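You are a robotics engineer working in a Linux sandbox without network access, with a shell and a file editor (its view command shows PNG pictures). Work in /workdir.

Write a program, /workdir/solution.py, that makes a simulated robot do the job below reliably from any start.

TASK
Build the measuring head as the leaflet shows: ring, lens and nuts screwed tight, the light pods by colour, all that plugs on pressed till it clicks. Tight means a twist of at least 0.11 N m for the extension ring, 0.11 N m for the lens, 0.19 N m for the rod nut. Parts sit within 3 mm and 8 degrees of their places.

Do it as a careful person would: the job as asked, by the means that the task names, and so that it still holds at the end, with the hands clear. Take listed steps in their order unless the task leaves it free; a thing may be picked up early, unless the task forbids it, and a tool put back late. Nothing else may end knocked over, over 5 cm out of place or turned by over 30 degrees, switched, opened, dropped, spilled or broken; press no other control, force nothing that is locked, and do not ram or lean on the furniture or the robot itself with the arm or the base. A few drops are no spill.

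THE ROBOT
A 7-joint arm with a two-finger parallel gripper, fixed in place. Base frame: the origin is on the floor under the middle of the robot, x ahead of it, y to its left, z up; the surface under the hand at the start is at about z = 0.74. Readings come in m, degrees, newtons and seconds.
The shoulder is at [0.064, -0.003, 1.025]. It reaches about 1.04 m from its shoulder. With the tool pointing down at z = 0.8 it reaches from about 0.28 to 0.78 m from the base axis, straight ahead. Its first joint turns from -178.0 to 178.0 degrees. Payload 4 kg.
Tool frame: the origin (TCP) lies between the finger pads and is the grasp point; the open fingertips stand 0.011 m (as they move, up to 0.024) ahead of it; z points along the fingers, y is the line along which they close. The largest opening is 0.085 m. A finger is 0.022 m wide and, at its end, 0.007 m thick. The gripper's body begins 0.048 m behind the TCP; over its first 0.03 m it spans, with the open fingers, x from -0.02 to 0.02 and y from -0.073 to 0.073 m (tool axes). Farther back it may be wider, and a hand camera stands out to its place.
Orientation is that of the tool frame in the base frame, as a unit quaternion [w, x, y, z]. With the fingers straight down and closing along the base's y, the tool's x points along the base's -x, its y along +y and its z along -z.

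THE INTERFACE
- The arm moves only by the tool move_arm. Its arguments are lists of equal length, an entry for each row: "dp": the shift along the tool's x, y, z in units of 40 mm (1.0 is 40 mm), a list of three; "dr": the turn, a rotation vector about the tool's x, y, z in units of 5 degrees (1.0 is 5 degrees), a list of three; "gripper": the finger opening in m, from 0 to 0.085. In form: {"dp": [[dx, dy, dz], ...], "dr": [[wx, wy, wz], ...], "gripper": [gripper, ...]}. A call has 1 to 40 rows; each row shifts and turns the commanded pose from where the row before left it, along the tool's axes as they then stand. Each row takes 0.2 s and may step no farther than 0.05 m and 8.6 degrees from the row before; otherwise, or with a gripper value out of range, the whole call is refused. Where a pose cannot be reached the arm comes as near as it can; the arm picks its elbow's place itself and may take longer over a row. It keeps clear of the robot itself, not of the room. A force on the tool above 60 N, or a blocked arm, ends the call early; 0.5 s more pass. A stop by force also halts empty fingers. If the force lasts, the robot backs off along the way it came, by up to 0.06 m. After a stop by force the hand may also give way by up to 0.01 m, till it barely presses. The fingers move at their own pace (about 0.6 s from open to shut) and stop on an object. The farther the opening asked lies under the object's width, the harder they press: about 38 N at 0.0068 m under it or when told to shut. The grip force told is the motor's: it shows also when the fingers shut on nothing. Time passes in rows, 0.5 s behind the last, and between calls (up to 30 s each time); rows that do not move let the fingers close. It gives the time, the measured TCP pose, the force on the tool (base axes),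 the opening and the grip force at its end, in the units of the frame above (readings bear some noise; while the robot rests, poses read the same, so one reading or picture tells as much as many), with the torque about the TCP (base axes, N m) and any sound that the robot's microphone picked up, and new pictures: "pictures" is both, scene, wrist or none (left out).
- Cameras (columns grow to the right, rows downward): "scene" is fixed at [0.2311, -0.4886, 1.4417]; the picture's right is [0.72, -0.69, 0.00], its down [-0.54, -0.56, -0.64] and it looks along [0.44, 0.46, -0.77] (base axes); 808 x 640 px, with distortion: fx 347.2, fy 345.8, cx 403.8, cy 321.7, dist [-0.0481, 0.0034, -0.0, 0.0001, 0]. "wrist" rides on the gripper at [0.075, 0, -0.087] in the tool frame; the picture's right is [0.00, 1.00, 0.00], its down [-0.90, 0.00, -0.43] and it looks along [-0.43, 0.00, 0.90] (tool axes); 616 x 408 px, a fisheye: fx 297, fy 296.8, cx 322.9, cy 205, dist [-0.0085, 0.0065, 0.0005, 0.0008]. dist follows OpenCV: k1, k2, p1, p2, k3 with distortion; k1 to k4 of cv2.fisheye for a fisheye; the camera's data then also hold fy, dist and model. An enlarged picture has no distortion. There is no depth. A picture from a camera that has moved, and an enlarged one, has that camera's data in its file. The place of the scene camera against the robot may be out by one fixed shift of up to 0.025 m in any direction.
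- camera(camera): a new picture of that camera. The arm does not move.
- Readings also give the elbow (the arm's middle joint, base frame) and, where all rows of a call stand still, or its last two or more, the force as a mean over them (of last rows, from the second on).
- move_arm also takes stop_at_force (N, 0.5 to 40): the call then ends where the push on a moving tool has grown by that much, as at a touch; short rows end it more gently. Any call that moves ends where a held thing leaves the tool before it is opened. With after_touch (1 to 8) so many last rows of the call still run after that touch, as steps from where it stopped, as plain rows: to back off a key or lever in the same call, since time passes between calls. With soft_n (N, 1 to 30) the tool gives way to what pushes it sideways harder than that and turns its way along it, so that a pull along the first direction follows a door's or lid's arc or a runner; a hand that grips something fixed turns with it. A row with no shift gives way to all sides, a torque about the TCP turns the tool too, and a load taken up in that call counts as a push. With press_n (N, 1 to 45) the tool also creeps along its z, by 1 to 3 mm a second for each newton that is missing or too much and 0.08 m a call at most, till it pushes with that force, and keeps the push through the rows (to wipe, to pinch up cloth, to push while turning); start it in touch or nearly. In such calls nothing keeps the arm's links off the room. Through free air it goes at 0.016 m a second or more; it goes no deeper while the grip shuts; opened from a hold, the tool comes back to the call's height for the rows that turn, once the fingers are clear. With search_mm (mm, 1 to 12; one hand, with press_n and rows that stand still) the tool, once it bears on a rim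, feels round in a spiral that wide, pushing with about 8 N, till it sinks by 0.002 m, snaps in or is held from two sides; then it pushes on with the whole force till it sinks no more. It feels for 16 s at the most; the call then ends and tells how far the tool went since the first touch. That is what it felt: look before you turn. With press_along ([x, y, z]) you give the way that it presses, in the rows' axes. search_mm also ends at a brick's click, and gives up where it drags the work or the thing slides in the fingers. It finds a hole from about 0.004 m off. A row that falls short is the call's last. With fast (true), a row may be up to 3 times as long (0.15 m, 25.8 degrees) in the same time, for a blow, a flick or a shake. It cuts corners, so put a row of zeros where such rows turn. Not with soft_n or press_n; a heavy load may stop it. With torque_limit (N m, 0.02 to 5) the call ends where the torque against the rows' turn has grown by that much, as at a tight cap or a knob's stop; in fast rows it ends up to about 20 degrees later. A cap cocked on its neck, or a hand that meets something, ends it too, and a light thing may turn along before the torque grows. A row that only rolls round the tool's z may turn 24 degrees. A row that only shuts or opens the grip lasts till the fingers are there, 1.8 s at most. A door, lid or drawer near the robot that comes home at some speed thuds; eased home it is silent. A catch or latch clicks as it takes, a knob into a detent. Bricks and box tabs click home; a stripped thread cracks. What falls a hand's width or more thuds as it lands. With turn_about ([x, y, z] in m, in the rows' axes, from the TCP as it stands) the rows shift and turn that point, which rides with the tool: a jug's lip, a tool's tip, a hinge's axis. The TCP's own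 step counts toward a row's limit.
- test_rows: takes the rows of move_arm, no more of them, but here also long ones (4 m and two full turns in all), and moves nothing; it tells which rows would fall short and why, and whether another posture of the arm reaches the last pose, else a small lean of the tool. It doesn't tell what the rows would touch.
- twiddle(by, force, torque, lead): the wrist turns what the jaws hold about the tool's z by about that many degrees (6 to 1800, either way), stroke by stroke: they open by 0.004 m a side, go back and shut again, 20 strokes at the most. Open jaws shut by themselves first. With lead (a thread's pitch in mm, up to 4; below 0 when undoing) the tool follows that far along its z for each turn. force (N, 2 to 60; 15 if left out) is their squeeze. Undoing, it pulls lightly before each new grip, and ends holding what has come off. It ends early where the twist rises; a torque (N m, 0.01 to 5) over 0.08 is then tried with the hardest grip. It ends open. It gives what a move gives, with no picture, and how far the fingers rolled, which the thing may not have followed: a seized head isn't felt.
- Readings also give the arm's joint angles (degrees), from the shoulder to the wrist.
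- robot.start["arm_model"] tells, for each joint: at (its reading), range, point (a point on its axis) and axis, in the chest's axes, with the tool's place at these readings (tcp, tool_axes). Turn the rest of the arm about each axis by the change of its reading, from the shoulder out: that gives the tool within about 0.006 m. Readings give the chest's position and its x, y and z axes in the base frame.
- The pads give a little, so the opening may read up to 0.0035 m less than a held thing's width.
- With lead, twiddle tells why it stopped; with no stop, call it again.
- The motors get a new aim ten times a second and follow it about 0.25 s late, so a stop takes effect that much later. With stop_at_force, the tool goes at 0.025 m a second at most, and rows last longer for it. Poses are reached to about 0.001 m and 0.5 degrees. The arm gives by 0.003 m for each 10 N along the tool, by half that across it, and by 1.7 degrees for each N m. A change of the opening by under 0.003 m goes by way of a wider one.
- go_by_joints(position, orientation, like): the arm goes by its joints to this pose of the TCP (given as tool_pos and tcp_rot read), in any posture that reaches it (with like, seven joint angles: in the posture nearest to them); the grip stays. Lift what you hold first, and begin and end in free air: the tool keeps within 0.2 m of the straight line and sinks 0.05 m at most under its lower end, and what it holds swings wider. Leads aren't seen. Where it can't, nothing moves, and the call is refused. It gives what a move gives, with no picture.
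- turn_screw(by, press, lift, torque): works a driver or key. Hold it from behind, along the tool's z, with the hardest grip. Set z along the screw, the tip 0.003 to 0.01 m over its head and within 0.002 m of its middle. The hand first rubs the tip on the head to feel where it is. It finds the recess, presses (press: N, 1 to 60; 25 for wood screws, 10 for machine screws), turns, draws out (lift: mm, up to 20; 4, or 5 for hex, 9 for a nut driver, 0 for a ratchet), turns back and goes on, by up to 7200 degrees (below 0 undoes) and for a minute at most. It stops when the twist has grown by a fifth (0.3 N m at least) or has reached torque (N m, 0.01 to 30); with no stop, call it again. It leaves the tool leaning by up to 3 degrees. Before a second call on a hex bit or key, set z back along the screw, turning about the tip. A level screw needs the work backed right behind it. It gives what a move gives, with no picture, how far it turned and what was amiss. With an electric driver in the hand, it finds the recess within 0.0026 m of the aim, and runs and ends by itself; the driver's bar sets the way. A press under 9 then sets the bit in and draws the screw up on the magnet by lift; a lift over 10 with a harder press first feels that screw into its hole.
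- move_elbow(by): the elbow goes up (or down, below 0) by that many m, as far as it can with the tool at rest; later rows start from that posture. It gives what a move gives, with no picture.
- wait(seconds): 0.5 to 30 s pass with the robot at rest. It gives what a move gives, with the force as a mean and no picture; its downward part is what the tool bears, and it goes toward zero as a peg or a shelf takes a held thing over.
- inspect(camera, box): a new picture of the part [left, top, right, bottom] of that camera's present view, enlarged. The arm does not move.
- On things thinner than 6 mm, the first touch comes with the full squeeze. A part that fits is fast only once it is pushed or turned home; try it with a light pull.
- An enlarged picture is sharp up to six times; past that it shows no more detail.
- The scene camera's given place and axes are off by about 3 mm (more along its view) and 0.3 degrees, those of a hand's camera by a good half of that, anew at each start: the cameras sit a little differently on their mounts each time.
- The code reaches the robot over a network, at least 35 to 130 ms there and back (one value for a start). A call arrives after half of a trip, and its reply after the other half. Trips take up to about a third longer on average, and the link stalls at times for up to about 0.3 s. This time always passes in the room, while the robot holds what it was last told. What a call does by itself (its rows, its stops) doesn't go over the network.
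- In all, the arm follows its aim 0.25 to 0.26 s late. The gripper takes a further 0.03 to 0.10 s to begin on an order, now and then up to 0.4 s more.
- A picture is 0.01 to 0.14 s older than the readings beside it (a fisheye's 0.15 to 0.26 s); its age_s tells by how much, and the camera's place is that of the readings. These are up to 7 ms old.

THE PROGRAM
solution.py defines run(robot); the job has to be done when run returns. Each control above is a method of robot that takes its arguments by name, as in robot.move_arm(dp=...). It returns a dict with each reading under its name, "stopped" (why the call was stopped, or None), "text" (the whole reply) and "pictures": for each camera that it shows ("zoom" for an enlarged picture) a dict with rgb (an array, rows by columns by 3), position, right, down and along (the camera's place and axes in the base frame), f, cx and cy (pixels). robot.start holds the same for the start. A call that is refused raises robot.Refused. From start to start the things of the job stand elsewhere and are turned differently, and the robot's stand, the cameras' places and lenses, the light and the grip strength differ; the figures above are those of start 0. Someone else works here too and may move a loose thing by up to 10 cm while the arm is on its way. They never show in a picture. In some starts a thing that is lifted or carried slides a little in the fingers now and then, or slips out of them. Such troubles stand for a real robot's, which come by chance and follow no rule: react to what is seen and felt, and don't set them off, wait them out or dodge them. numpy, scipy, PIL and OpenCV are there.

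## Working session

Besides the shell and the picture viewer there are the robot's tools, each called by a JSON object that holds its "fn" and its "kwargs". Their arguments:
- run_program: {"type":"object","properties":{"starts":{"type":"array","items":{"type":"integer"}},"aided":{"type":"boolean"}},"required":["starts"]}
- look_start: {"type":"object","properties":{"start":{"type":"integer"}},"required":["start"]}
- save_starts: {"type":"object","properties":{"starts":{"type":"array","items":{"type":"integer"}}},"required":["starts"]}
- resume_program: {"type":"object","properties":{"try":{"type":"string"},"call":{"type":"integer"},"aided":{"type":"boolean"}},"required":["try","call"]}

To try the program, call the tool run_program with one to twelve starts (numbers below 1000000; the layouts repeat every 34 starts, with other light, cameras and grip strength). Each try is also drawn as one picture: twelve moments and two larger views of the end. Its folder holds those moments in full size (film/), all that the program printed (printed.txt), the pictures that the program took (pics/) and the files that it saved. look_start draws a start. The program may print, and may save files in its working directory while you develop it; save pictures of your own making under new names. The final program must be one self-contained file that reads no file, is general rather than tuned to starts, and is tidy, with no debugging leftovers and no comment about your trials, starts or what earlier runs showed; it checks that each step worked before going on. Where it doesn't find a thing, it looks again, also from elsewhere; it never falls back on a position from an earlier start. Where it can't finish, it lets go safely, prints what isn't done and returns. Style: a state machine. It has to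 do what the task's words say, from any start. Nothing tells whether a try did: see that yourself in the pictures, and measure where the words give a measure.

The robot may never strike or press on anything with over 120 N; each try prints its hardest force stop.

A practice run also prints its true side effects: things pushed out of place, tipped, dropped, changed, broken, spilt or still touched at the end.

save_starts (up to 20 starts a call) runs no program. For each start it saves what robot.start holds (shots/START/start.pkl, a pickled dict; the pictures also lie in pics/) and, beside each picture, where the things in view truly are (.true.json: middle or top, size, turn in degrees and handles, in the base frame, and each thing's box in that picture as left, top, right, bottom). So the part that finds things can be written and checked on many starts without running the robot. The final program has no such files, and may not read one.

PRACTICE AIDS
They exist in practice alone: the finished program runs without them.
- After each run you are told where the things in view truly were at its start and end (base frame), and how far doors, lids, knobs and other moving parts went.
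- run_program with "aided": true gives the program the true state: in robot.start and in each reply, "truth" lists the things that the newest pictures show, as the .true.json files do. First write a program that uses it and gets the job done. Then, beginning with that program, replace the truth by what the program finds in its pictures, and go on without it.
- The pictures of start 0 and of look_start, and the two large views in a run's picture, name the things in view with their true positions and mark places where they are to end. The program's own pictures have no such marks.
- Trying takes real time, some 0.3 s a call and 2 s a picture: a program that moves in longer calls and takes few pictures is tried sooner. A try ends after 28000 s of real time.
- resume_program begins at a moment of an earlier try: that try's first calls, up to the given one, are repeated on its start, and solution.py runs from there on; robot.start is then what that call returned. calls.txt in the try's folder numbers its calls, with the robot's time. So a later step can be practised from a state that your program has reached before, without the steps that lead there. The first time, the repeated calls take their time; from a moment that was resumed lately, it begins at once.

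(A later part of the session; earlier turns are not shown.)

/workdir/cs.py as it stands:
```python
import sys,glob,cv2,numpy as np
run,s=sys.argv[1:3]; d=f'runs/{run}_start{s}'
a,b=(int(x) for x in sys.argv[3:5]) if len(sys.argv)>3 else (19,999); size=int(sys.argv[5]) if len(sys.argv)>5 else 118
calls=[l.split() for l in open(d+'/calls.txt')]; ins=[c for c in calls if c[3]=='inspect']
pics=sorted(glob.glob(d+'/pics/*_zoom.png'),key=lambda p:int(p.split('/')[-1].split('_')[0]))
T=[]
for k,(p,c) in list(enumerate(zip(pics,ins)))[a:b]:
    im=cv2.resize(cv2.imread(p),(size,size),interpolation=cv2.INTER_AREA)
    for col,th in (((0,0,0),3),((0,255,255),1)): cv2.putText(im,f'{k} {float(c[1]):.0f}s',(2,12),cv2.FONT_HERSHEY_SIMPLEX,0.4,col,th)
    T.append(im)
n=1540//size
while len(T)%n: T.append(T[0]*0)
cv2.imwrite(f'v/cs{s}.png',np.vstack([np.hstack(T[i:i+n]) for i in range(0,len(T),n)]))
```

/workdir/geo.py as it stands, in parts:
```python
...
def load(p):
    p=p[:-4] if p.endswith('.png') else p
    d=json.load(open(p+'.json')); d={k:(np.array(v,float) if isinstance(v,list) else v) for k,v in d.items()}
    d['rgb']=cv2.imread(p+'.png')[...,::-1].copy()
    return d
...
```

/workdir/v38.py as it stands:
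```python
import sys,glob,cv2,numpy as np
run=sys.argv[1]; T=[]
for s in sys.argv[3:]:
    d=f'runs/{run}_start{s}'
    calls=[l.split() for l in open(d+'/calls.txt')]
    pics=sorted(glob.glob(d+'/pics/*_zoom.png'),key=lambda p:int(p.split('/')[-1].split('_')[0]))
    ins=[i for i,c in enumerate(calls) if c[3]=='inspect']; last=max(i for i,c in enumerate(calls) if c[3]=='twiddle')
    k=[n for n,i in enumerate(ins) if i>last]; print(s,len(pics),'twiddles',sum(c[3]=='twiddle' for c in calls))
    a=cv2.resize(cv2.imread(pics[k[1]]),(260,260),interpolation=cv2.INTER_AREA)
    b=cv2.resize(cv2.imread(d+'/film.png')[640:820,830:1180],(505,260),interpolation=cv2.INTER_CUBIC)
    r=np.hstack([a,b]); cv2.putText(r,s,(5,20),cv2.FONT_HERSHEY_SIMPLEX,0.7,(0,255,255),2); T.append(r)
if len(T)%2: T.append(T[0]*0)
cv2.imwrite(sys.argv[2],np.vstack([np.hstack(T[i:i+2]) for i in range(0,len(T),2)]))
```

{"fn": "run_program", "kwargs": {"starts": [266,300,234,235,236,237,238,239,240,241], "aided": false}}

```text
start 266: the program ran to its end; ended at 1115 s after 401 calls; force stops 0; side effects: none; picture: runs/040_start266/film.png
truly, at the start (base frame, m): spacer tube middle [0.49, 0.345, 0.785], turned -85.0 degrees; spacer tube middle [0.494, 0.299, 0.785], turned -85.0 degrees; light bridge middle [0.627, -0.229, 0.748], turned -177.0 degrees; camera middle [0.561, -0.027, 0.755], turned -150.0 degrees; extension ring middle [0.371, 0.147, 0.748], turned -58.0 degrees; lens middle [0.361, 0.229, 0.758], turned 171.0 degrees; filter middle [0.507, 0.137, 0.745], turned -66.0 degrees; line laser middle [0.645, 0.419, 0.761], turned 107.0 degrees; line laser middle [0.575, 0.302, 0.761], turned 122.0 degrees; light driver middle [0.605, 0.089, 0.749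], turned 167.0 degrees; rod nut middle [0.446, -0.183, 0.747], turned 172.0 degrees; rod nut middle [0.519, -0.331, 0.747], turned -114.0 degrees; light pod middle [0.402, -0.294, 0.747], turned -15.0 degrees; light pod middle [0.296, -0.227, 0.747], turned -111.0 degrees; light pod middle [0.428, -0.384, 0.747], turned -90.0 degrees; light pod middle [0.362, -0.214, 0.747], turned 113.0 degrees
truly, at the end (base frame, m): spacer tube middle [0.497, -0.13, 0.787], turned -146.0 degrees; spacer tube middle [0.498, 0.034, 0.787], turned -115.0 degrees; light bridge middle [0.49, -0.048, 0.83], turned -90.0 degrees; camera middle [0.49, -0.048, 0.767], turned -180.0 degrees; extension ring middle [0.49, -0.048, 0.786], turned -87.0 degrees; lens middle [0.49, -0.048, 0.809], turned 145.0 degrees; filter middle [0.49, -0.048, 0.827], turned -80.0 degrees; line laser middle [0.444, -0.1, 0.773], turned 92.0 degrees; line laser middle [0.444, 0.004, 0.773], turned 93.0 degrees; light driver middle [0.444, -0.048, 0.761], turned 90.0 degrees; rod nut middle [0.498, 0.034, 0.839], turned 89.0 degrees; rod nut middle [0.498, -0.13, 0.839], turned -114.0 degrees; light pod middle [0.473, -0.015, 0.84], turned 30.0 degrees; light pod middle [0.473, -0.081, 0.84], turned -81.0 degrees; light pod middle [0.507, -0.081, 0.84], turned -60.0 degrees; light pod middle [0.507, -0.015, 0.84], turned 113.0 degrees
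The measuring head is built.

start 300: the program ran to its end; ended at 1188 s after 467 calls; force stops 0; side effects: none; picture: runs/040_start300/film.png
truly, at the start (base frame, m): spacer tube middle [0.49, 0.345, 0.785], turned -85.0 degrees; spacer tube middle [0.494, 0.299, 0.785], turned -85.0 degrees; light bridge middle [0.627, -0.228, 0.748], turned -177.0 degrees; camera middle [0.561, -0.027, 0.755], turned -150.0 degrees; extension ring middle [0.371, 0.148, 0.748], turned -58.0 degrees; lens middle [0.36, 0.229, 0.758], turned 171.0 degrees; filter middle [0.507, 0.137, 0.745], turned -66.0 degrees; line laser middle [0.644, 0.419, 0.761], turned 107.0 degrees; line laser middle [0.575, 0.303, 0.761], turned 122.0 degrees; light driver middle [0.605, 0.09, 0.749], turned 167.0 degrees; rod nut middle [0.446, -0.183, 0.747], turned 172.0 degrees; rod nut middle [0.519, -0.33, 0.747], turned -114.0 degrees; light pod middle [0.402, -0.294, 0.747], turned -15.0 degrees; light pod middle [0.296, -0.226, 0.747], turned -111.0 degrees; light pod middle [0.429, -0.384, 0.747], turned -90.0 degrees; light pod middle [0.362, -0.214, 0.747], turned 113.0 degrees
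truly, at the end (base frame, m): spacer tube middle [0.498, 0.034, 0.787], turned -114.0 degrees; light bridge middle [0.49, -0.047, 0.83], turned -90.0 degrees; camera middle [0.49, -0.048, 0.767], turned 180.0 degrees; lens middle [0.49, -0.048, 0.809], turned 142.0 degrees; filter middle [0.49, -0.048, 0.827], turned -81.0 degrees; line laser middle [0.444, -0.1, 0.773], turned 92.0 degrees; line laser middle [0.444, 0.004, 0.773], turned 93.0 degrees; light driver middle [0.444, -0.048, 0.761], turned 90.0 degrees; rod nut middle [0.498, 0.034, 0.839], turned 89.0 degrees; rod nut middle [0.498, -0.13, 0.839], turned -119.0 degrees; light pod middle [0.473, -0.014, 0.84], turned 31.0 degrees; light pod middle [0.473, -0.08, 0.84], turned -81.0 degrees; light pod middle [0.507, -0.08, 0.84], turned -60.0 degrees; light pod middle [0.507, -0.014, 0.84], turned 113.0 degrees; leaflet middle [0.798, 0.064, 0.873], turned -82.0 degrees; peg board middle [0.496, 0.276, 0.749], turned -85.0 degrees
The measuring head is built.

start 234: the program ran to its end; ended at 1204 s after 457 calls; force stops 0; side effects: none; picture: runs/040_start234/film.png
truly, at the start (base frame, m): spacer tube middle [0.265, 0.703, 0.785], turned -50.0 degrees; spacer tube middle [0.294, 0.668, 0.785], turned -50.0 degrees; light bridge middle [0.722, 0.184, 0.748], turned -50.0 degrees; camera middle [0.52, 0.519, 0.755], turned -152.0 degrees; extension ring middle [0.234, 0.492, 0.748], turned 47.0 degrees; lens middle [0.142, 0.655, 0.758], turned -159.0 degrees; filter middle [0.299, 0.525, 0.745], turned 75.0 degrees; line laser middle [0.272, 0.466, 0.761], turned 139.0 degrees; line laser middle [0.126, 0.51, 0.761], turned -70.0 degrees; light driver middle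 [0.207, 0.394, 0.749], turned -105.0 degrees; rod nut middle [0.588, 0.449, 0.747], turned 84.0 degrees; rod nut middle [0.569, 0.25, 0.747], turned 101.0 degrees; light pod middle [0.548, 0.034, 0.747], turned 37.0 degrees; light pod middle [0.53, 0.385, 0.747], turned 62.0 degrees; light pod middle [0.544, 0.086, 0.747], turned 84.0 degrees; light pod middle [0.445, 0.219, 0.747], turned 10.0 degrees
truly, at the end (base frame, m): spacer tube middle [0.399, 0.447, 0.787], turned -65.0 degrees; light bridge middle [0.451, 0.383, 0.83], turned -45.0 degrees; camera middle [0.451, 0.383, 0.767], turned -135.0 degrees; lens middle [0.451, 0.383, 0.809], turned 149.0 degrees; filter middle [0.451, 0.383, 0.827], turned 61.0 degrees; line laser middle [0.382, 0.388, 0.773], turned 125.0 degrees; line laser middle [0.455, 0.314, 0.773], turned -116.0 degrees; light driver middle [0.419, 0.351, 0.761], turned -45.0 degrees; rod nut middle [0.399, 0.447, 0.839], turned 87.0 degrees; rod nut middle [0.515, 0.331, 0.839], turned 84.0 degrees; light pod middle [0.415, 0.394, 0.84], turned 82.0 degrees; light pod middle [0.462, 0.348, 0.84], turned -87.0 degrees; light pod middle [0.486, 0.372, 0.84], turned 145.0 degrees; light pod middle [0.439, 0.418, 0.84], turned 10.0 degrees; leaflet middle [0.657, 0.615, 0.873], turned -46.0 degrees; peg board middle [0.309, 0.65, 0.749], turned -50.0 degrees
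The measuring head is built.

start 235: the program ran to its end; ended at 1954 s after 630 calls; force stops 0; side effects: none; picture: runs/040_start235/film.png
truly, at the start (base frame, m): spacer tube middle [0.543, 0.196, 0.785], turned -102.0 degrees; spacer tube middle [0.534, 0.151, 0.785], turned -102.0 degrees; light bridge middle [0.746, -0.491, 0.748], turned 143.0 degrees; camera middle [0.393, -0.246, 0.755], turned 90.0 degrees; extension ring middle [0.353, 0.129, 0.748], turned -144.0 degrees; lens middle [0.344, 0.247, 0.758], turned -46.0 degrees; filter middle [0.327, -0.117, 0.745], turned 58.0 degrees; line laser middle [0.469, -0.134, 0.773], turned 52.0 degrees; line laser middle [0.494, -0.02, 0.761], turned -38.0 degrees; light driver middle [0.416, 0.008, 0.749], turned 32.0 degrees; rod nut middle [0.423, -0.368, 0.747], turned -33.0 degrees; rod nut middle [0.522, -0.537, 0.747], turned -126.0 degrees; light pod middle [0.365, -0.446, 0.747], turned 50.0 degrees; light pod middle [0.41, -0.417, 0.747], turned 149.0 degrees; light pod middle [0.436, -0.496, 0.747], turned 114.0 degrees; light pod middle [0.34, -0.376, 0.747], turned -65.0 degrees
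truly, at the end (base frame, m): spacer tube middle [0.498, -0.28, 0.787], turned -134.0 degrees; spacer tube middle [0.498, -0.116, 0.787], turned -132.0 degrees; light bridge middle [0.49, -0.198, 0.83], turned -90.0 degrees; camera middle [0.49, -0.198, 0.767], turned 90.0 degrees; extension ring middle [0.49, -0.198, 0.786], turned 156.0 degrees; lens middle [0.49, -0.198, 0.809], turned -117.0 degrees; filter middle [0.49, -0.198, 0.827], turned 62.0 degrees; line laser middle [0.444, -0.25, 0.773], turned 47.0 degrees; line laser middle [0.444, -0.146, 0.773], turned -53.0 degrees; light driver middle [0.444, -0.198, 0.761], turned 90.0 degrees; rod nut middle [0.498, -0.116, 0.839], turned -20.0 degrees; rod nut middle [0.498, -0.28, 0.839], turned -144.0 degrees; light pod middle [0.473, -0.165, 0.84], turned 95.0 degrees; light pod middle [0.473, -0.231, 0.84], turned 164.0 degrees; light pod middle [0.507, -0.231, 0.84], turned 158.0 degrees; light pod middle [0.507, -0.165, 0.84], turned -21.0 degrees
The measuring head is built.

start 236: the program ran to its end; ended at 1275 s after 485 calls; force stops 0; side effects: none; picture: runs/040_start236/film.png
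truly, at the start (base frame, m): spacer tube middle [0.454, 0.462, 0.785], turned -58.0 degrees; spacer tube middle [0.479, 0.423, 0.785], turned -58.0 degrees; light bridge middle [0.543, 0.066, 0.748], turned -41.0 degrees; camera middle [0.604, 0.306, 0.755], turned -173.0 degrees; extension ring middle [0.261, 0.371, 0.748], turned 105.0 degrees; lens middle [0.165, 0.351, 0.758], turned 80.0 degrees; filter middle [0.698, 0.278, 0.745], turned 98.0 degrees; line laser middle [0.393, 0.204, 0.761], turned -77.0 degrees; line laser middle [0.423, 0.282, 0.761], turned 117.0 degrees; light driver middle [0.538, 0.507, 0.749], turned -159.0 degrees; rod nut middle [0.672, 0.219, 0.747], turned -119.0 degrees; rod nut middle [0.745, 0.134, 0.747], turned -177.0 degrees; light pod middle [0.727, -0.062, 0.747], turned -42.0 degrees; light pod middle [0.705, 0.001, 0.747], turned 75.0 degrees; light pod middle [0.645, -0.165, 0.747], turned 120.0 degrees; light pod middle [0.616, -0.042, 0.747], turned -37.0 degrees
truly, at the end (base frame, m): spacer tube middle [0.505, 0.27, 0.787], turned -73.0 degrees; light bridge middle [0.558, 0.207, 0.83], turned -45.0 degrees; camera middle [0.557, 0.207, 0.767], turned -135.0 degrees; lens middle [0.557, 0.207, 0.809], turned 40.0 degrees; filter middle [0.557, 0.207, 0.827], turned 97.0 degrees; line laser middle [0.488, 0.211, 0.773], turned -76.0 degrees; line laser middle [0.561, 0.137, 0.773], turned 118.0 degrees; light driver middle [0.525, 0.174, 0.761], turned 135.0 degrees; rod nut middle [0.505, 0.27, 0.839], turned -123.0 degrees; rod nut middle [0.621, 0.154, 0.839], turned 162.0 degrees; light pod middle [0.522, 0.218, 0.84], turned 98.0 degrees; light pod middle [0.569, 0.171, 0.84], turned 89.0 degrees;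 light pod middle [0.593, 0.195, 0.84], turned 135.0 degrees; light pod middle [0.547, 0.242, 0.84], turned -7.0 degrees; peg board middle [0.491, 0.403, 0.749], turned -58.0 degrees; leaflet middle [0.839, 0.406, 0.873], turned -43.0 degrees
The measuring head is built.

start 237: the program ran to its end; ended at 1380 s after 521 calls; force stops 0; side effects: none; picture: runs/040_start237/film.png
truly, at the start (base frame, m): spacer tube middle [0.391, 0.57, 0.785], turned -37.0 degrees; spacer tube middle [0.428, 0.543, 0.785], turned -37.0 degrees; light bridge middle [0.84, -0.011, 0.748], turned 174.0 degrees; camera middle [0.353, 0.343, 0.755], turned -52.0 degrees; extension ring middle [0.149, 0.399, 0.748], turned -61.0 degrees; lens middle [0.129, 0.467, 0.758], turned -32.0 degrees; filter middle [0.265, 0.384, 0.745], turned 121.0 degrees; line laser middle [0.55, 0.232, 0.773], turned -161.0 degrees; line laser middle [0.604, 0.312, 0.761], turned -74.0 degrees; light driver middle [0.395, 0.199, 0.749], turned -4.0 degrees; rod nut middle [0.684, 0.191, 0.747], turned -153.0 degrees; rod nut middle [0.675, 0.069, 0.747], turned -131.0 degrees; light pod middle [0.597, 0.039, 0.747], turned -129.0 degrees; light pod middle [0.524, 0.075, 0.747], turned 49.0 degrees; light pod middle [0.64, -0.106, 0.747], turned 147.0 degrees; light pod middle [0.425, 0.043, 0.747], turned -168.0 degrees
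truly, at the end (base frame, m): spacer tube middle [0.585, 0.189, 0.787], turned -81.0 degrees; spacer tube middle [0.469, 0.306, 0.787], turned -67.0 degrees; light bridge middle [0.522, 0.242, 0.83], turned -45.0 degrees; camera middle [0.522, 0.242, 0.767], turned -135.0 degrees; extension ring middle [0.522, 0.242, 0.786], turned -104.0 degrees; lens middle [0.522, 0.242, 0.809], turned -72.0 degrees; filter middle [0.522, 0.242, 0.827], turned 91.0 degrees; line laser middle [0.526, 0.173, 0.773], turned -9.0 degrees; line laser middle [0.453, 0.246, 0.773], turned -74.0 degrees; light driver middle [0.489, 0.209, 0.761], turned -45.0 degrees; rod nut middle [0.47, 0.305, 0.839], turned -157.0 degrees; rod nut middle [0.585, 0.19, 0.839], turned -142.0 degrees; light pod middle [0.487, 0.253, 0.84], turned -98.0 degrees; light pod middle [0.534, 0.206, 0.84], turned 64.0 degrees; light pod middle [0.558, 0.23, 0.84], turned 163.0 degrees; light pod middle [0.511, 0.277, 0.84], turned -138.0 degrees
The measuring head is built.

start 238: the program ran to its end; ended at 1102 s after 394 calls; force stops 0; side effects: none; picture: runs/040_start238/film.png
truly, at the start (base frame, m): spacer tube middle [0.521, 0.317, 0.785], turned -86.0 degrees; spacer tube middle [0.524, 0.272, 0.785], turned -86.0 degrees; light bridge middle [0.576, -0.453, 0.748], turned -166.0 degrees; camera middle [0.33, 0.151, 0.755], turned -12.0 degrees; extension ring middle [0.398, 0.178, 0.748], turned -105.0 degrees; lens middle [0.439, 0.249, 0.758], turned 175.0 degrees; filter middle [0.603, 0.329, 0.745], turned 21.0 degrees; line laser middle [0.345, 0.248, 0.761], turned 81.0 degrees; line laser middle [0.339, 0.203, 0.761], turned -81.0 degrees; light driver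 middle [0.449, 0.105, 0.749], turned -130.0 degrees; rod nut middle [0.574, -0.182, 0.747], turned 161.0 degrees; rod nut middle [0.595, -0.251, 0.747], turned -102.0 degrees; light pod middle [0.549, -0.267, 0.747], turned -11.0 degrees; light pod middle [0.376, -0.149, 0.747], turned 65.0 degrees; light pod middle [0.456, -0.327, 0.747], turned -91.0 degrees; light pod middle [0.515, -0.197, 0.747], turned -108.0 degrees
truly, at the end (base frame, m): spacer tube middle [0.498, -0.13, 0.787], turned -131.0 degrees; spacer tube middle [0.498, 0.035, 0.787], turned -116.0 degrees; light bridge middle [0.49, -0.047, 0.83], turned -90.0 degrees; camera middle [0.49, -0.048, 0.767], turned 0.0 degrees; extension ring middle [0.49, -0.048, 0.786], turned -131.0 degrees; lens middle [0.49, -0.048, 0.809], turned 149.0 degrees; filter middle [0.49, -0.048, 0.827], turned -10.0 degrees; line laser middle [0.444, -0.1, 0.773], turned 35.0 degrees; line laser middle [0.444, 0.004, 0.773], turned -110.0 degrees; light driver middle [0.444, -0.048, 0.761], turned -90.0 degrees; rod nut middle [0.498, 0.034, 0.839], turned 154.0 degrees; rod nut middle [0.498, -0.13, 0.839], turned -180.0 degrees; light pod middle [0.473, -0.014, 0.84], turned 19.0 degrees; light pod middle [0.473, -0.08, 0.84], turned 80.0 degrees; light pod middle [0.507, -0.08, 0.84], turned -61.0 degrees; light pod middle [0.507, -0.014, 0.84], turned -93.0 degrees
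The measuring head is built.

start 239: the program ran to its end; ended at 1311 s after 500 calls; force stops 0; side effects: none; picture: runs/040_start239/film.png
truly, at the start (base frame, m): spacer tube middle [0.307, 0.641, 0.785], turned -45.0 degrees; spacer tube middle [0.339, 0.608, 0.785], turned -45.0 degrees; light bridge middle [0.739, 0.133, 0.748], turned 16.0 degrees; camera middle [0.254, 0.573, 0.755], turned 88.0 degrees; extension ring middle [0.174, 0.499, 0.748], turned -54.0 degrees; lens middle [0.085, 0.562, 0.758], turned -173.0 degrees; filter middle [0.305, 0.739, 0.745], turned -96.0 degrees; line laser middle [0.329, 0.295, 0.761], turned -146.0 degrees; line laser middle [0.466, 0.343, 0.773], turned 138.0 degrees; light driver middle [0.436, 0.488, 0.749], turned -61.0 degrees; rod nut middle [0.395, 0.285, 0.747], turned 121.0 degrees; rod nut middle [0.517, 0.179, 0.747], turned -44.0 degrees; light pod middle [0.516, 0.023, 0.747], turned -56.0 degrees; light pod middle [0.467, 0.235, 0.747], turned 144.0 degrees; light pod middle [0.604, 0.062, 0.747], turned 13.0 degrees; light pod middle [0.487, 0.122, 0.747], turned 103.0 degrees
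truly, at the end (base frame, m): spacer tube middle [0.398, 0.447, 0.787], turned -45.0 degrees; light bridge middle [0.452, 0.383, 0.83], turned -45.0 degrees; camera middle [0.451, 0.383, 0.767], turned 45.0 degrees; lens middle [0.451, 0.383, 0.809], turned 168.0 degrees; filter middle [0.451, 0.383, 0.827], turned -99.0 degrees; line laser middle [0.382, 0.388, 0.773], turned -146.0 degrees; line laser middle [0.455, 0.314, 0.773], turned 151.0 degrees; light driver middle [0.419, 0.351, 0.761], turned -45.0 degrees; rod nut middle [0.399, 0.447, 0.839], turned 114.0 degrees; rod nut middle [0.515, 0.331, 0.839], turned -39.0 degrees; light pod middle [0.416, 0.395, 0.84], turned -11.0 degrees; light pod middle [0.463, 0.348, 0.84], turned 157.0 degrees; light pod middle [0.487, 0.372, 0.84], turned 88.0 degrees; light pod middle [0.441, 0.419, 0.84], turned 147.0 degrees; leaflet middle [0.597, 0.582, 0.873], turned -38.0 degrees; peg board middle [0.355, 0.592, 0.749], turned -45.0 degrees
The measuring head is built.

start 240: the program ran to its end; ended at 1531 s after 631 calls; force stops 0; side effects: none; picture: runs/040_start240/film.png
truly, at the start (base frame, m): spacer tube middle [0.616, 0.175, 0.785], turned -102.0 degrees; spacer tube middle [0.606, 0.13, 0.785], turned -102.0 degrees; light bridge middle [0.671, -0.535, 0.748], turned 102.0 degrees; camera middle [0.301, 0.0, 0.755], turned 54.0 degrees; extension ring middle [0.371, -0.09, 0.748], turned 135.0 degrees; lens middle [0.503, 0.091, 0.758], turned -9.0 degrees; filter middle [0.575, -0.129, 0.745], turned 162.0 degrees; line laser middle [0.482, 0.017, 0.761], turned 178.0 degrees; line laser middle [0.392, -0.206, 0.761], turned -52.0 degrees; light driver middle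 [0.475, -0.019, 0.749], turned 168.0 degrees; rod nut middle [0.401, -0.269, 0.747], turned -115.0 degrees; rod nut middle [0.519, -0.393, 0.747], turned -28.0 degrees; light pod middle [0.355, -0.473, 0.747], turned 109.0 degrees; light pod middle [0.352, -0.36, 0.747], turned -112.0 degrees; light pod middle [0.498, -0.451, 0.747], turned 11.0 degrees; light pod middle [0.582, -0.291, 0.747], turned 28.0 degrees
truly, at the end (base frame, m): spacer tube middle [0.498, -0.281, 0.787], turned -147.0 degrees; spacer tube middle [0.498, -0.116, 0.787], turned -124.0 degrees; light bridge middle [0.49, -0.199, 0.83], turned -90.0 degrees; camera middle [0.49, -0.198, 0.767], turned 90.0 degrees; extension ring middle [0.49, -0.198, 0.786], turned 124.0 degrees; lens middle [0.49, -0.198, 0.809], turned 25.0 degrees; filter middle [0.49, -0.198, 0.827], turned 147.0 degrees; line laser middle [0.444, -0.25, 0.773], turned 178.0 degrees; line laser middle [0.444, -0.146, 0.773], turned -26.0 degrees; light driver middle [0.444, -0.198, 0.761], turned 90.0 degrees; rod nut middle [0.498, -0.116, 0.839], turned -150.0 degrees; rod nut middle [0.498, -0.28, 0.839], turned -37.0 degrees; light pod middle [0.473, -0.166, 0.84], turned 152.0 degrees; light pod middle [0.473, -0.232, 0.84], turned -97.0 degrees; light pod middle [0.507, -0.232, 0.84], turned 11.0 degrees; light pod middle [0.507, -0.166, 0.84], turned 43.0 degrees
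The measuring head is built.

start 241: the program ran to its end; ended at 1172 s after 397 calls; force stops 0; side effects: none; picture: runs/040_start241/film.png
truly, at the start (base frame, m): spacer tube middle [0.659, 0.141, 0.785], turned -90.0 degrees; spacer tube middle [0.659, 0.095, 0.785], turned -90.0 degrees; light bridge middle [0.698, -0.41, 0.748], turned 98.0 degrees; camera middle [0.514, 0.141, 0.755], turned 106.0 degrees; extension ring middle [0.378, 0.176, 0.748], turned -122.0 degrees; lens middle [0.387, 0.251, 0.758], turned -93.0 degrees; filter middle [0.575, 0.031, 0.745], turned -99.0 degrees; line laser middle [0.595, 0.204, 0.761], turned 27.0 degrees; line laser middle [0.445, 0.031, 0.761], turned -161.0 degrees; light driver middle [0.639, -0.15, 0.749], turned 72.0 degrees; rod nut middle [0.476, -0.315, 0.747], turned -29.0 degrees; rod nut middle [0.563, -0.438, 0.747], turned 167.0 degrees; light pod middle [0.39, -0.394, 0.747], turned -146.0 degrees; light pod middle [0.522, -0.248, 0.747], turned -119.0 degrees; light pod middle [0.518, -0.47, 0.747], turned -107.0 degrees; light pod middle [0.36, -0.327, 0.747], turned -46.0 degrees
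truly, at the end (base frame, m): spacer tube middle [0.548, -0.18, 0.787], turned -120.0 degrees; spacer tube middle [0.548, -0.017, 0.787], turned -105.0 degrees; light bridge middle [0.54, -0.098, 0.83], turned -90.0 degrees; camera middle [0.54, -0.098, 0.767], turned 91.0 degrees; extension ring middle [0.54, -0.098, 0.786], turned -164.0 degrees; lens middle [0.54, -0.098, 0.809], turned -134.0 degrees; filter middle [0.54, -0.098, 0.827], turned 172.0 degrees; line laser middle [0.494, -0.15, 0.773], turned 11.0 degrees; line laser middle [0.494, -0.046, 0.773], turned -163.0 degrees; light driver middle [0.494, -0.098, 0.761], turned 91.0 degrees; rod nut middle [0.548, -0.016, 0.839], turned -19.0 degrees; rod nut middle [0.548, -0.18, 0.839], turned 177.0 degrees; light pod middle [0.523, -0.065, 0.84], turned -116.0 degrees; light pod middle [0.523, -0.131, 0.84], turned -44.0 degrees; light pod middle [0.557, -0.131, 0.84], turned -77.0 degrees; light pod middle [0.557, -0.065, 0.84], turned -32.0 degrees
The measuring head is built.
```

```bash
cd /workdir && md5sum solution.py final_v2.py runs/040_start266/solution.py && python v38.py 040 v/e1.png 266 300 234 235 236 237 238 239 240 241 && grep twiddle runs/040_start235/calls.txt | tr '\n' ';' && cat > slips.py <<'E'
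import sys,glob,json,cv2,numpy as np
rows=[]; Z=104
for s in sys.argv[2:]:
    d=f'runs/{sys.argv[1]}_start{s}'
    ins=[l.split() for l in open(d+'/calls.txt') if 'inspect' in l]
    pics=sorted(glob.glob(d+'/pics/*_zoom.png'),key=lambda p:int(p.split('/')[-1].split('_')[0]))
    J=[json.load(open(p[:-3]+'json')) for p in pics]
    ks=[k for k in range(19,len(J)) if abs(J[k]['position'][2]-1.048)<0.005 and abs(J[k]['along'][2]+0.902)<0.01]
    first=[k for k in ks if k-1 not in ks]; print(s,first)
    for k in first:
        T=[]
        for i in range(k-3,k+3):
            im=cv2.resize(cv2.imread(pics[i]),(Z,Z),interpolation=cv2.INTER_AREA)
            for col,th in (((0,0,0),3),((0,255,255),1)): cv2.putText(im,f'{s} {i}',(2,12),cv2.FONT_HERSHEY_SIMPLEX,0.4,col,th)
            T.append(im)
        rows.append(np.hstack(T+[np.zeros((Z,12,3),np.uint8)]))
if len(rows)%2: rows.append(rows[0]*0)
cv2.imwrite('v/slips.png',np.vstack([np.hstack(rows[i:i+2]) for i in range(0,len(rows),2)]))
E
echo; python slips.py 040 266 300 234 235 236 237 238 239 240 241; python cs.py 040 235 19 999 108
```

```text
a8442cd12069f1ff3ded2d8f56cbb77d  solution.py
a8442cd12069f1ff3ded2d8f56cbb77d  final_v2.py
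a8442cd12069f1ff3ded2d8f56cbb77d  runs/040_start266/solution.py
266 121 twiddles 10
300 126 twiddles 10
234 133 twiddles 10
235 198 twiddles 10
236 138 twiddles 10
237 149 twiddles 10
238 116 twiddles 10
239 149 twiddles 10
240 184 twiddles 10
241 121 twiddles 10
88 227.5 s twiddle;89 253.7 s twiddle;121 364.4 s twiddle;122 390.5 s twiddle;477 1452.2 s twiddle;478 1523.0 s twiddle;479 1561.3 s twiddle;530 1700.3 s twiddle;531 1771.2 s twiddle;532 1810.2 s twiddle;
266 []
300 []
234 [107]
235 [79, 84, 89, 93, 98, 102, 108, 113, 117, 121, 125, 134, 138]
236 [117, 123]
237 [21, 27, 33]
238 []
239 [38, 44, 102]
240 [38, 55, 66, 73, 79]
241 []
```

View /workdir/v/e1.png

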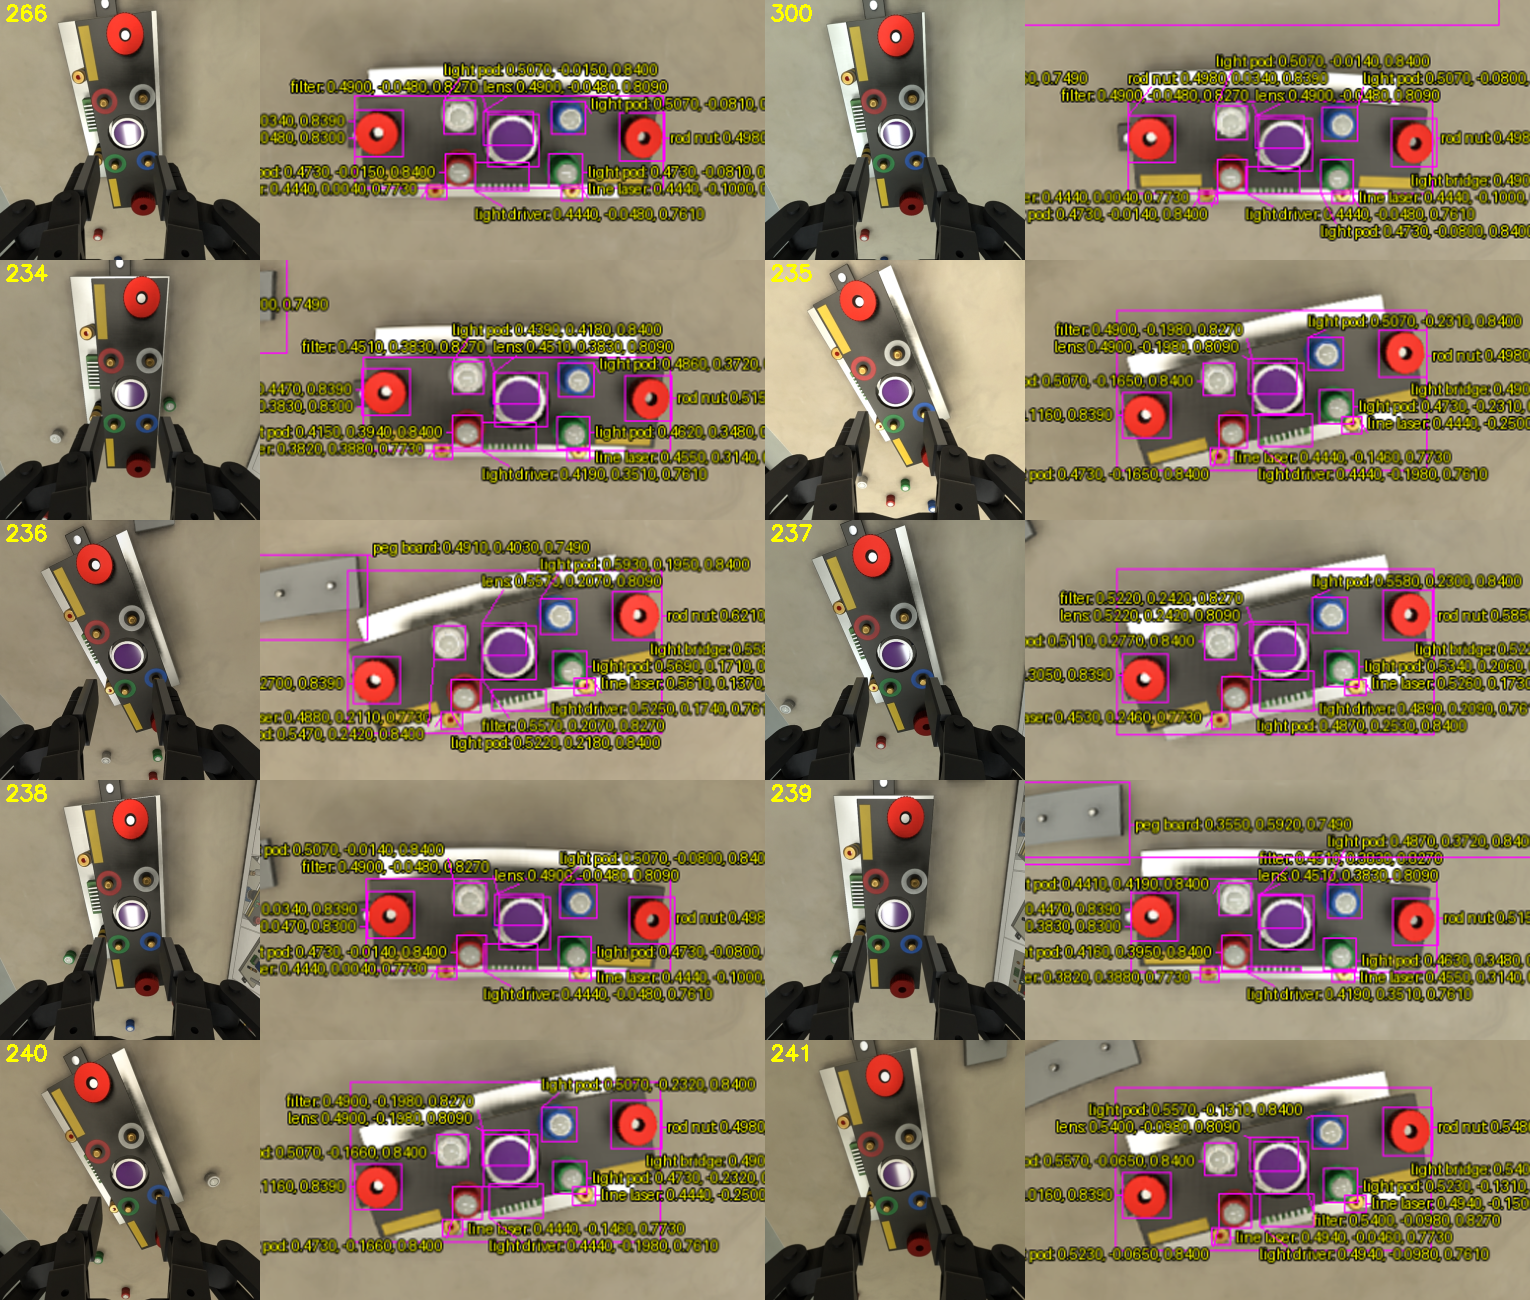

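View /workdir/v/slips.png

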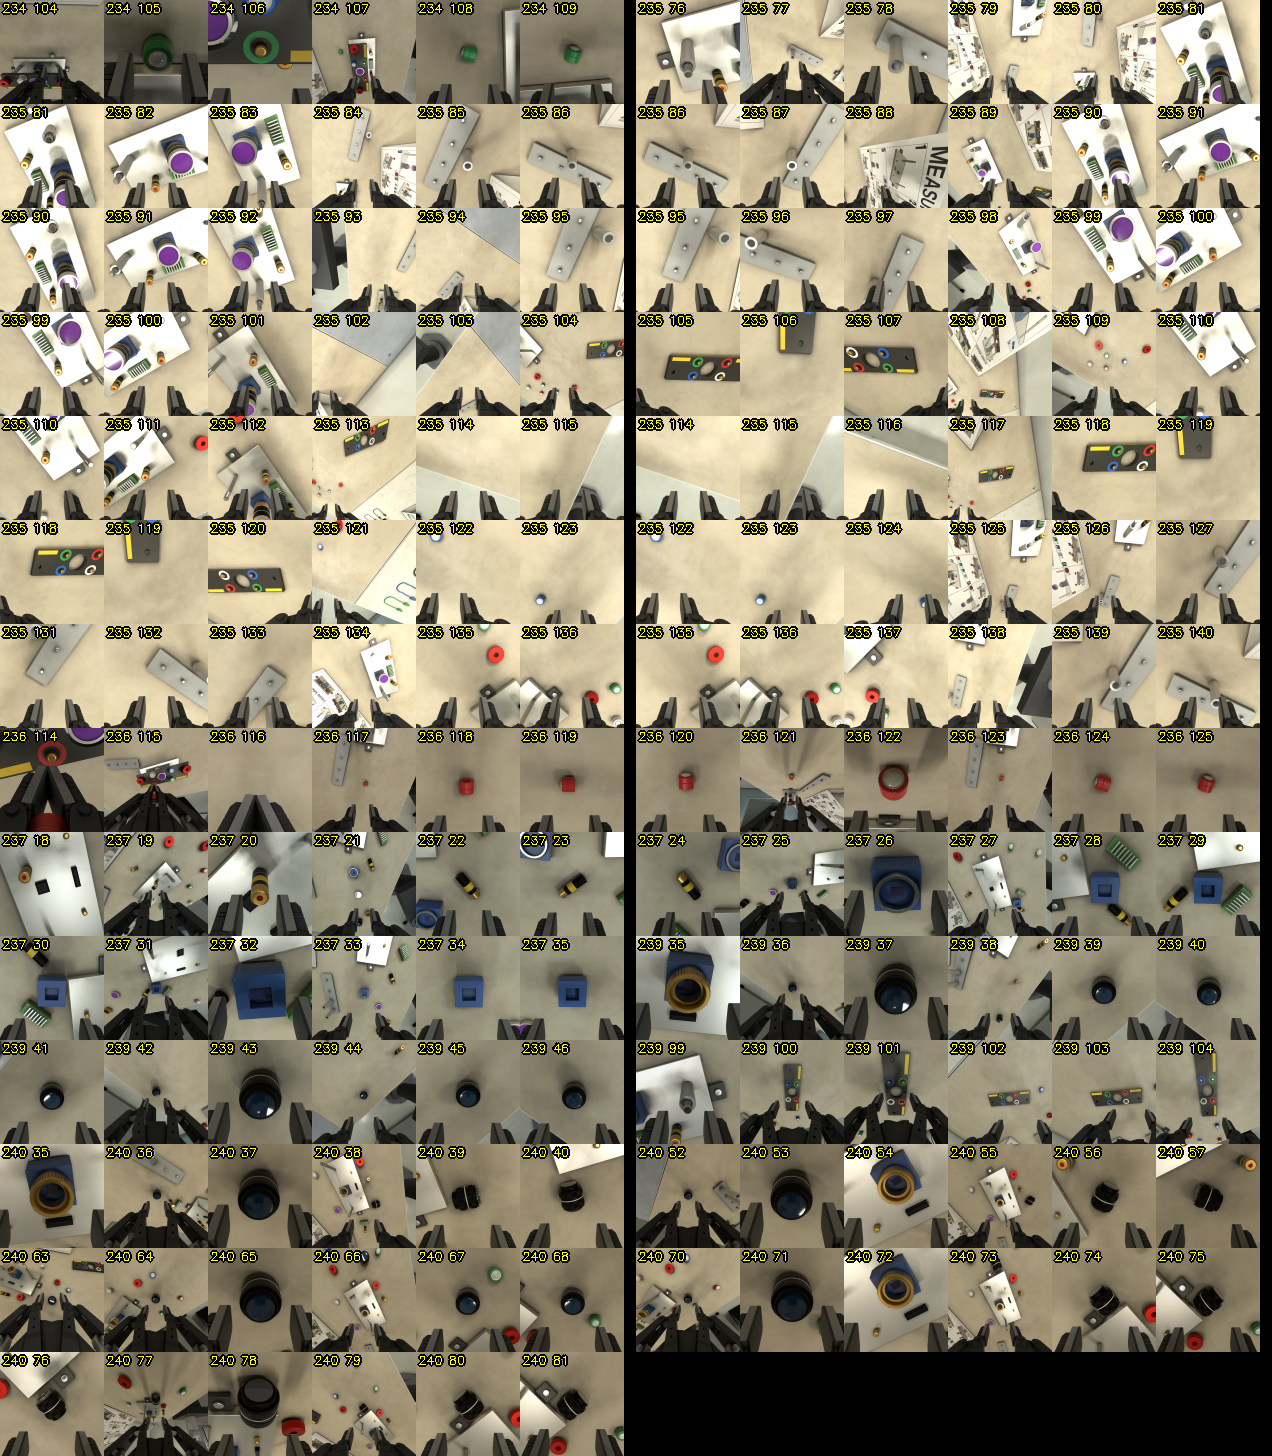

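View /workdir/v/cs235.png

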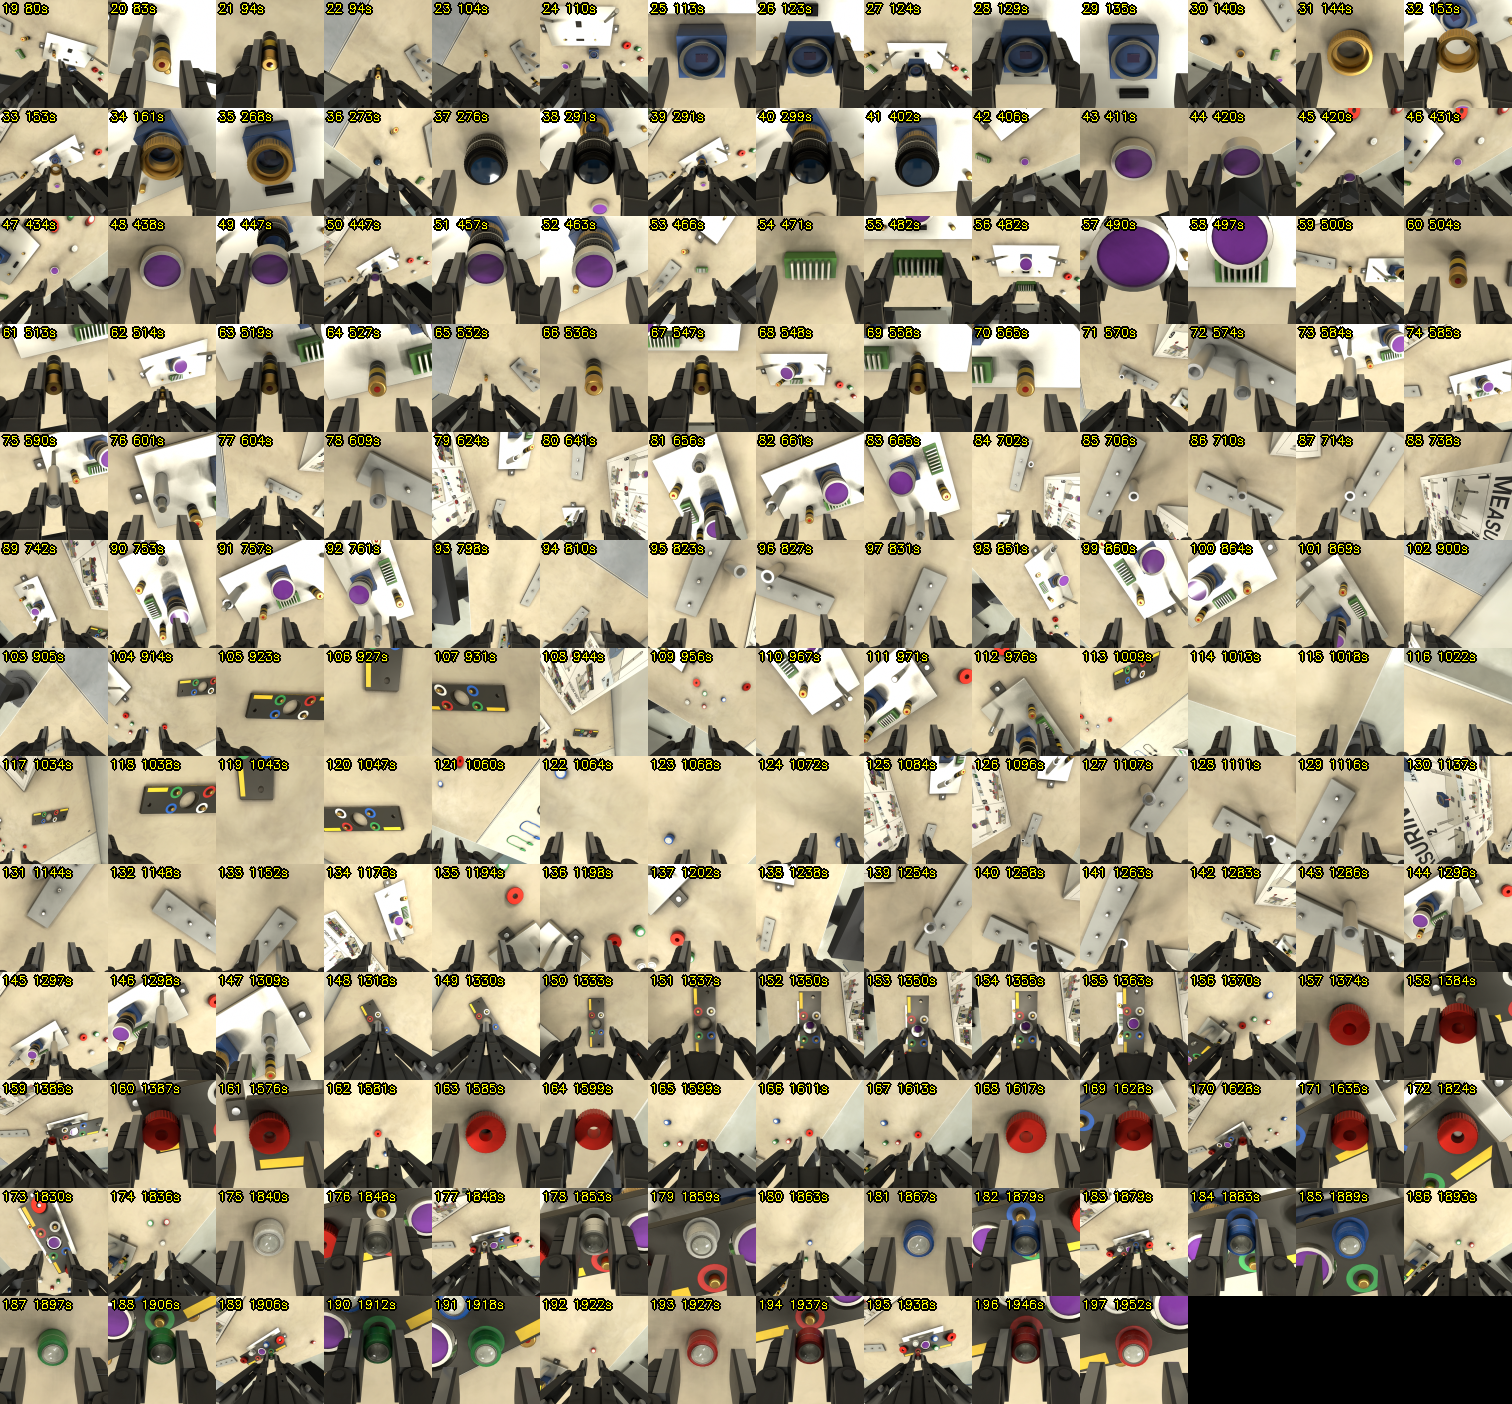

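```bash
cd /workdir; python cs.py 040 266 78 92 110; python cs.py 040 300 78 92 110; python -c "
import cv2,numpy as np
cv2.imwrite('v/n.png',np.vstack([cv2.imread('v/cs266.png'),cv2.imread('v/cs300.png')]))"; grep -n "open(\|pickle\|truth" solution.py; md5sum solution.py runs/040_start241/solution.py
```

```text
a8442cd12069f1ff3ded2d8f56cbb77d  solution.py
a8442cd12069f1ff3ded2d8f56cbb77d  runs/040_start241/solution.py
```

View /workdir/v/n.png

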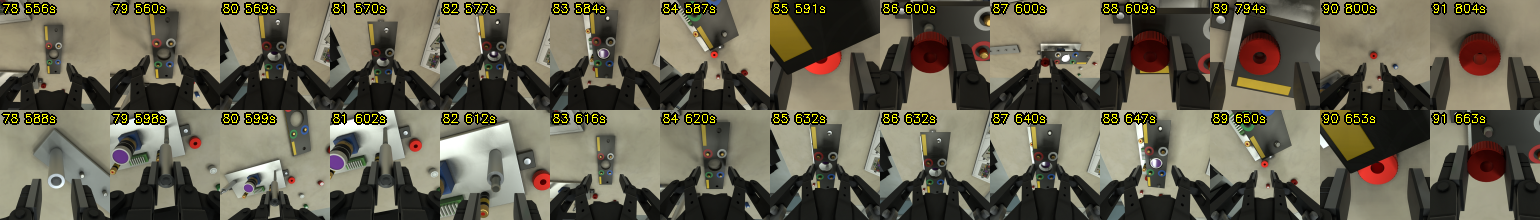

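{"fn": "run_program", "kwargs": {"starts": [232], "aided": true}}

```text
start 232: the program ran to its end; ended at 1338 s after 525 calls; force stops 0; side effects: none; picture: runs/041_start232/film.png
truly, at the start (base frame, m): spacer tube middle [0.49, 0.345, 0.785], turned -85.0 degrees; spacer tube middle [0.494, 0.299, 0.785], turned -85.0 degrees; light bridge middle [0.627, -0.229, 0.748], turned -177.0 degrees; camera middle [0.561, -0.027, 0.755], turned -150.0 degrees; extension ring middle [0.371, 0.147, 0.748], turned -58.0 degrees; lens middle [0.361, 0.229, 0.758], turned 171.0 degrees; filter middle [0.507, 0.137, 0.745], turned -66.0 degrees; line laser middle [0.645, 0.419, 0.761], turned 107.0 degrees; line laser middle [0.575, 0.302, 0.761], turned 122.0 degrees; light driver middle [0.605, 0.089, 0.749], turned 167.0 degrees; rod nut middle [0.446, -0.183, 0.747], turned 172.0 degrees; rod nut middle [0.519, -0.331, 0.747], turned -114.0 degrees; light pod middle [0.402, -0.294, 0.747], turned -15.0 degrees; light pod middle [0.296, -0.227, 0.747], turned -111.0 degrees; light pod middle [0.428, -0.384, 0.747], turned -90.0 degrees; light pod middle [0.362, -0.214, 0.747], turned 113.0 degrees
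truly, at the end (base frame, m): spacer tube middle [0.498, 0.033, 0.787], turned -116.0 degrees; light bridge middle [0.49, -0.048, 0.83], turned -90.0 degrees; camera middle [0.49, -0.048, 0.767], turned -180.0 degrees; lens middle [0.49, -0.048, 0.809], turned 138.0 degrees; filter middle [0.49, -0.048, 0.827], turned -61.0 degrees; line laser middle [0.444, -0.1, 0.773], turned 91.0 degrees; line laser middle [0.444, 0.004, 0.773], turned 92.0 degrees; light driver middle [0.444, -0.048, 0.761], turned 90.0 degrees; rod nut middle [0.498, 0.034, 0.839], turned 93.0 degrees; rod nut middle [0.498, -0.13, 0.839], turned -116.0 degrees; light pod middle [0.473, -0.015, 0.84], turned 30.0 degrees; light pod middle [0.473, -0.081, 0.84], turned -81.0 degrees; light pod middle [0.507, -0.081, 0.84], turned -60.0 degrees; light pod middle [0.507, -0.015, 0.84], turned 128.0 degrees; leaflet middle [0.798, 0.064, 0.873], turned -82.0 degrees; peg board middle [0.496, 0.276, 0.749], turned -85.0 degrees
The measuring head is built.
```

```bash
cd /workdir; python cs.py 041 232 90 118 110; md5sum solution.py runs/040_start241/solution.py
```

```text
a8442cd12069f1ff3ded2d8f56cbb77d  solution.py
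a8442cd12069f1ff3ded2d8f56cbb77d  runs/040_start241/solution.py
```

View /workdir/v/cs232.png

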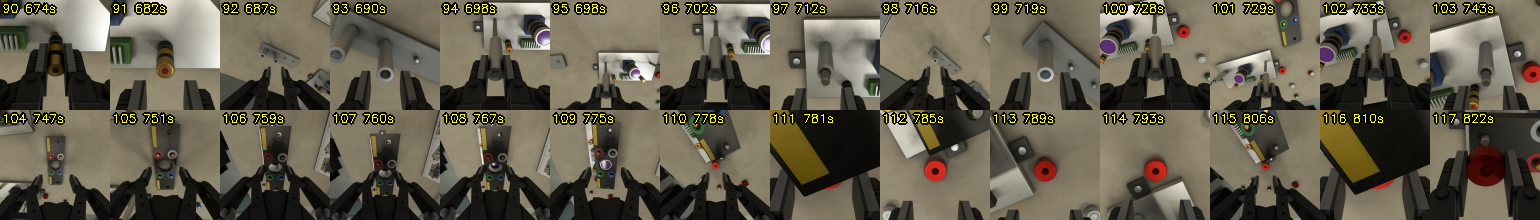

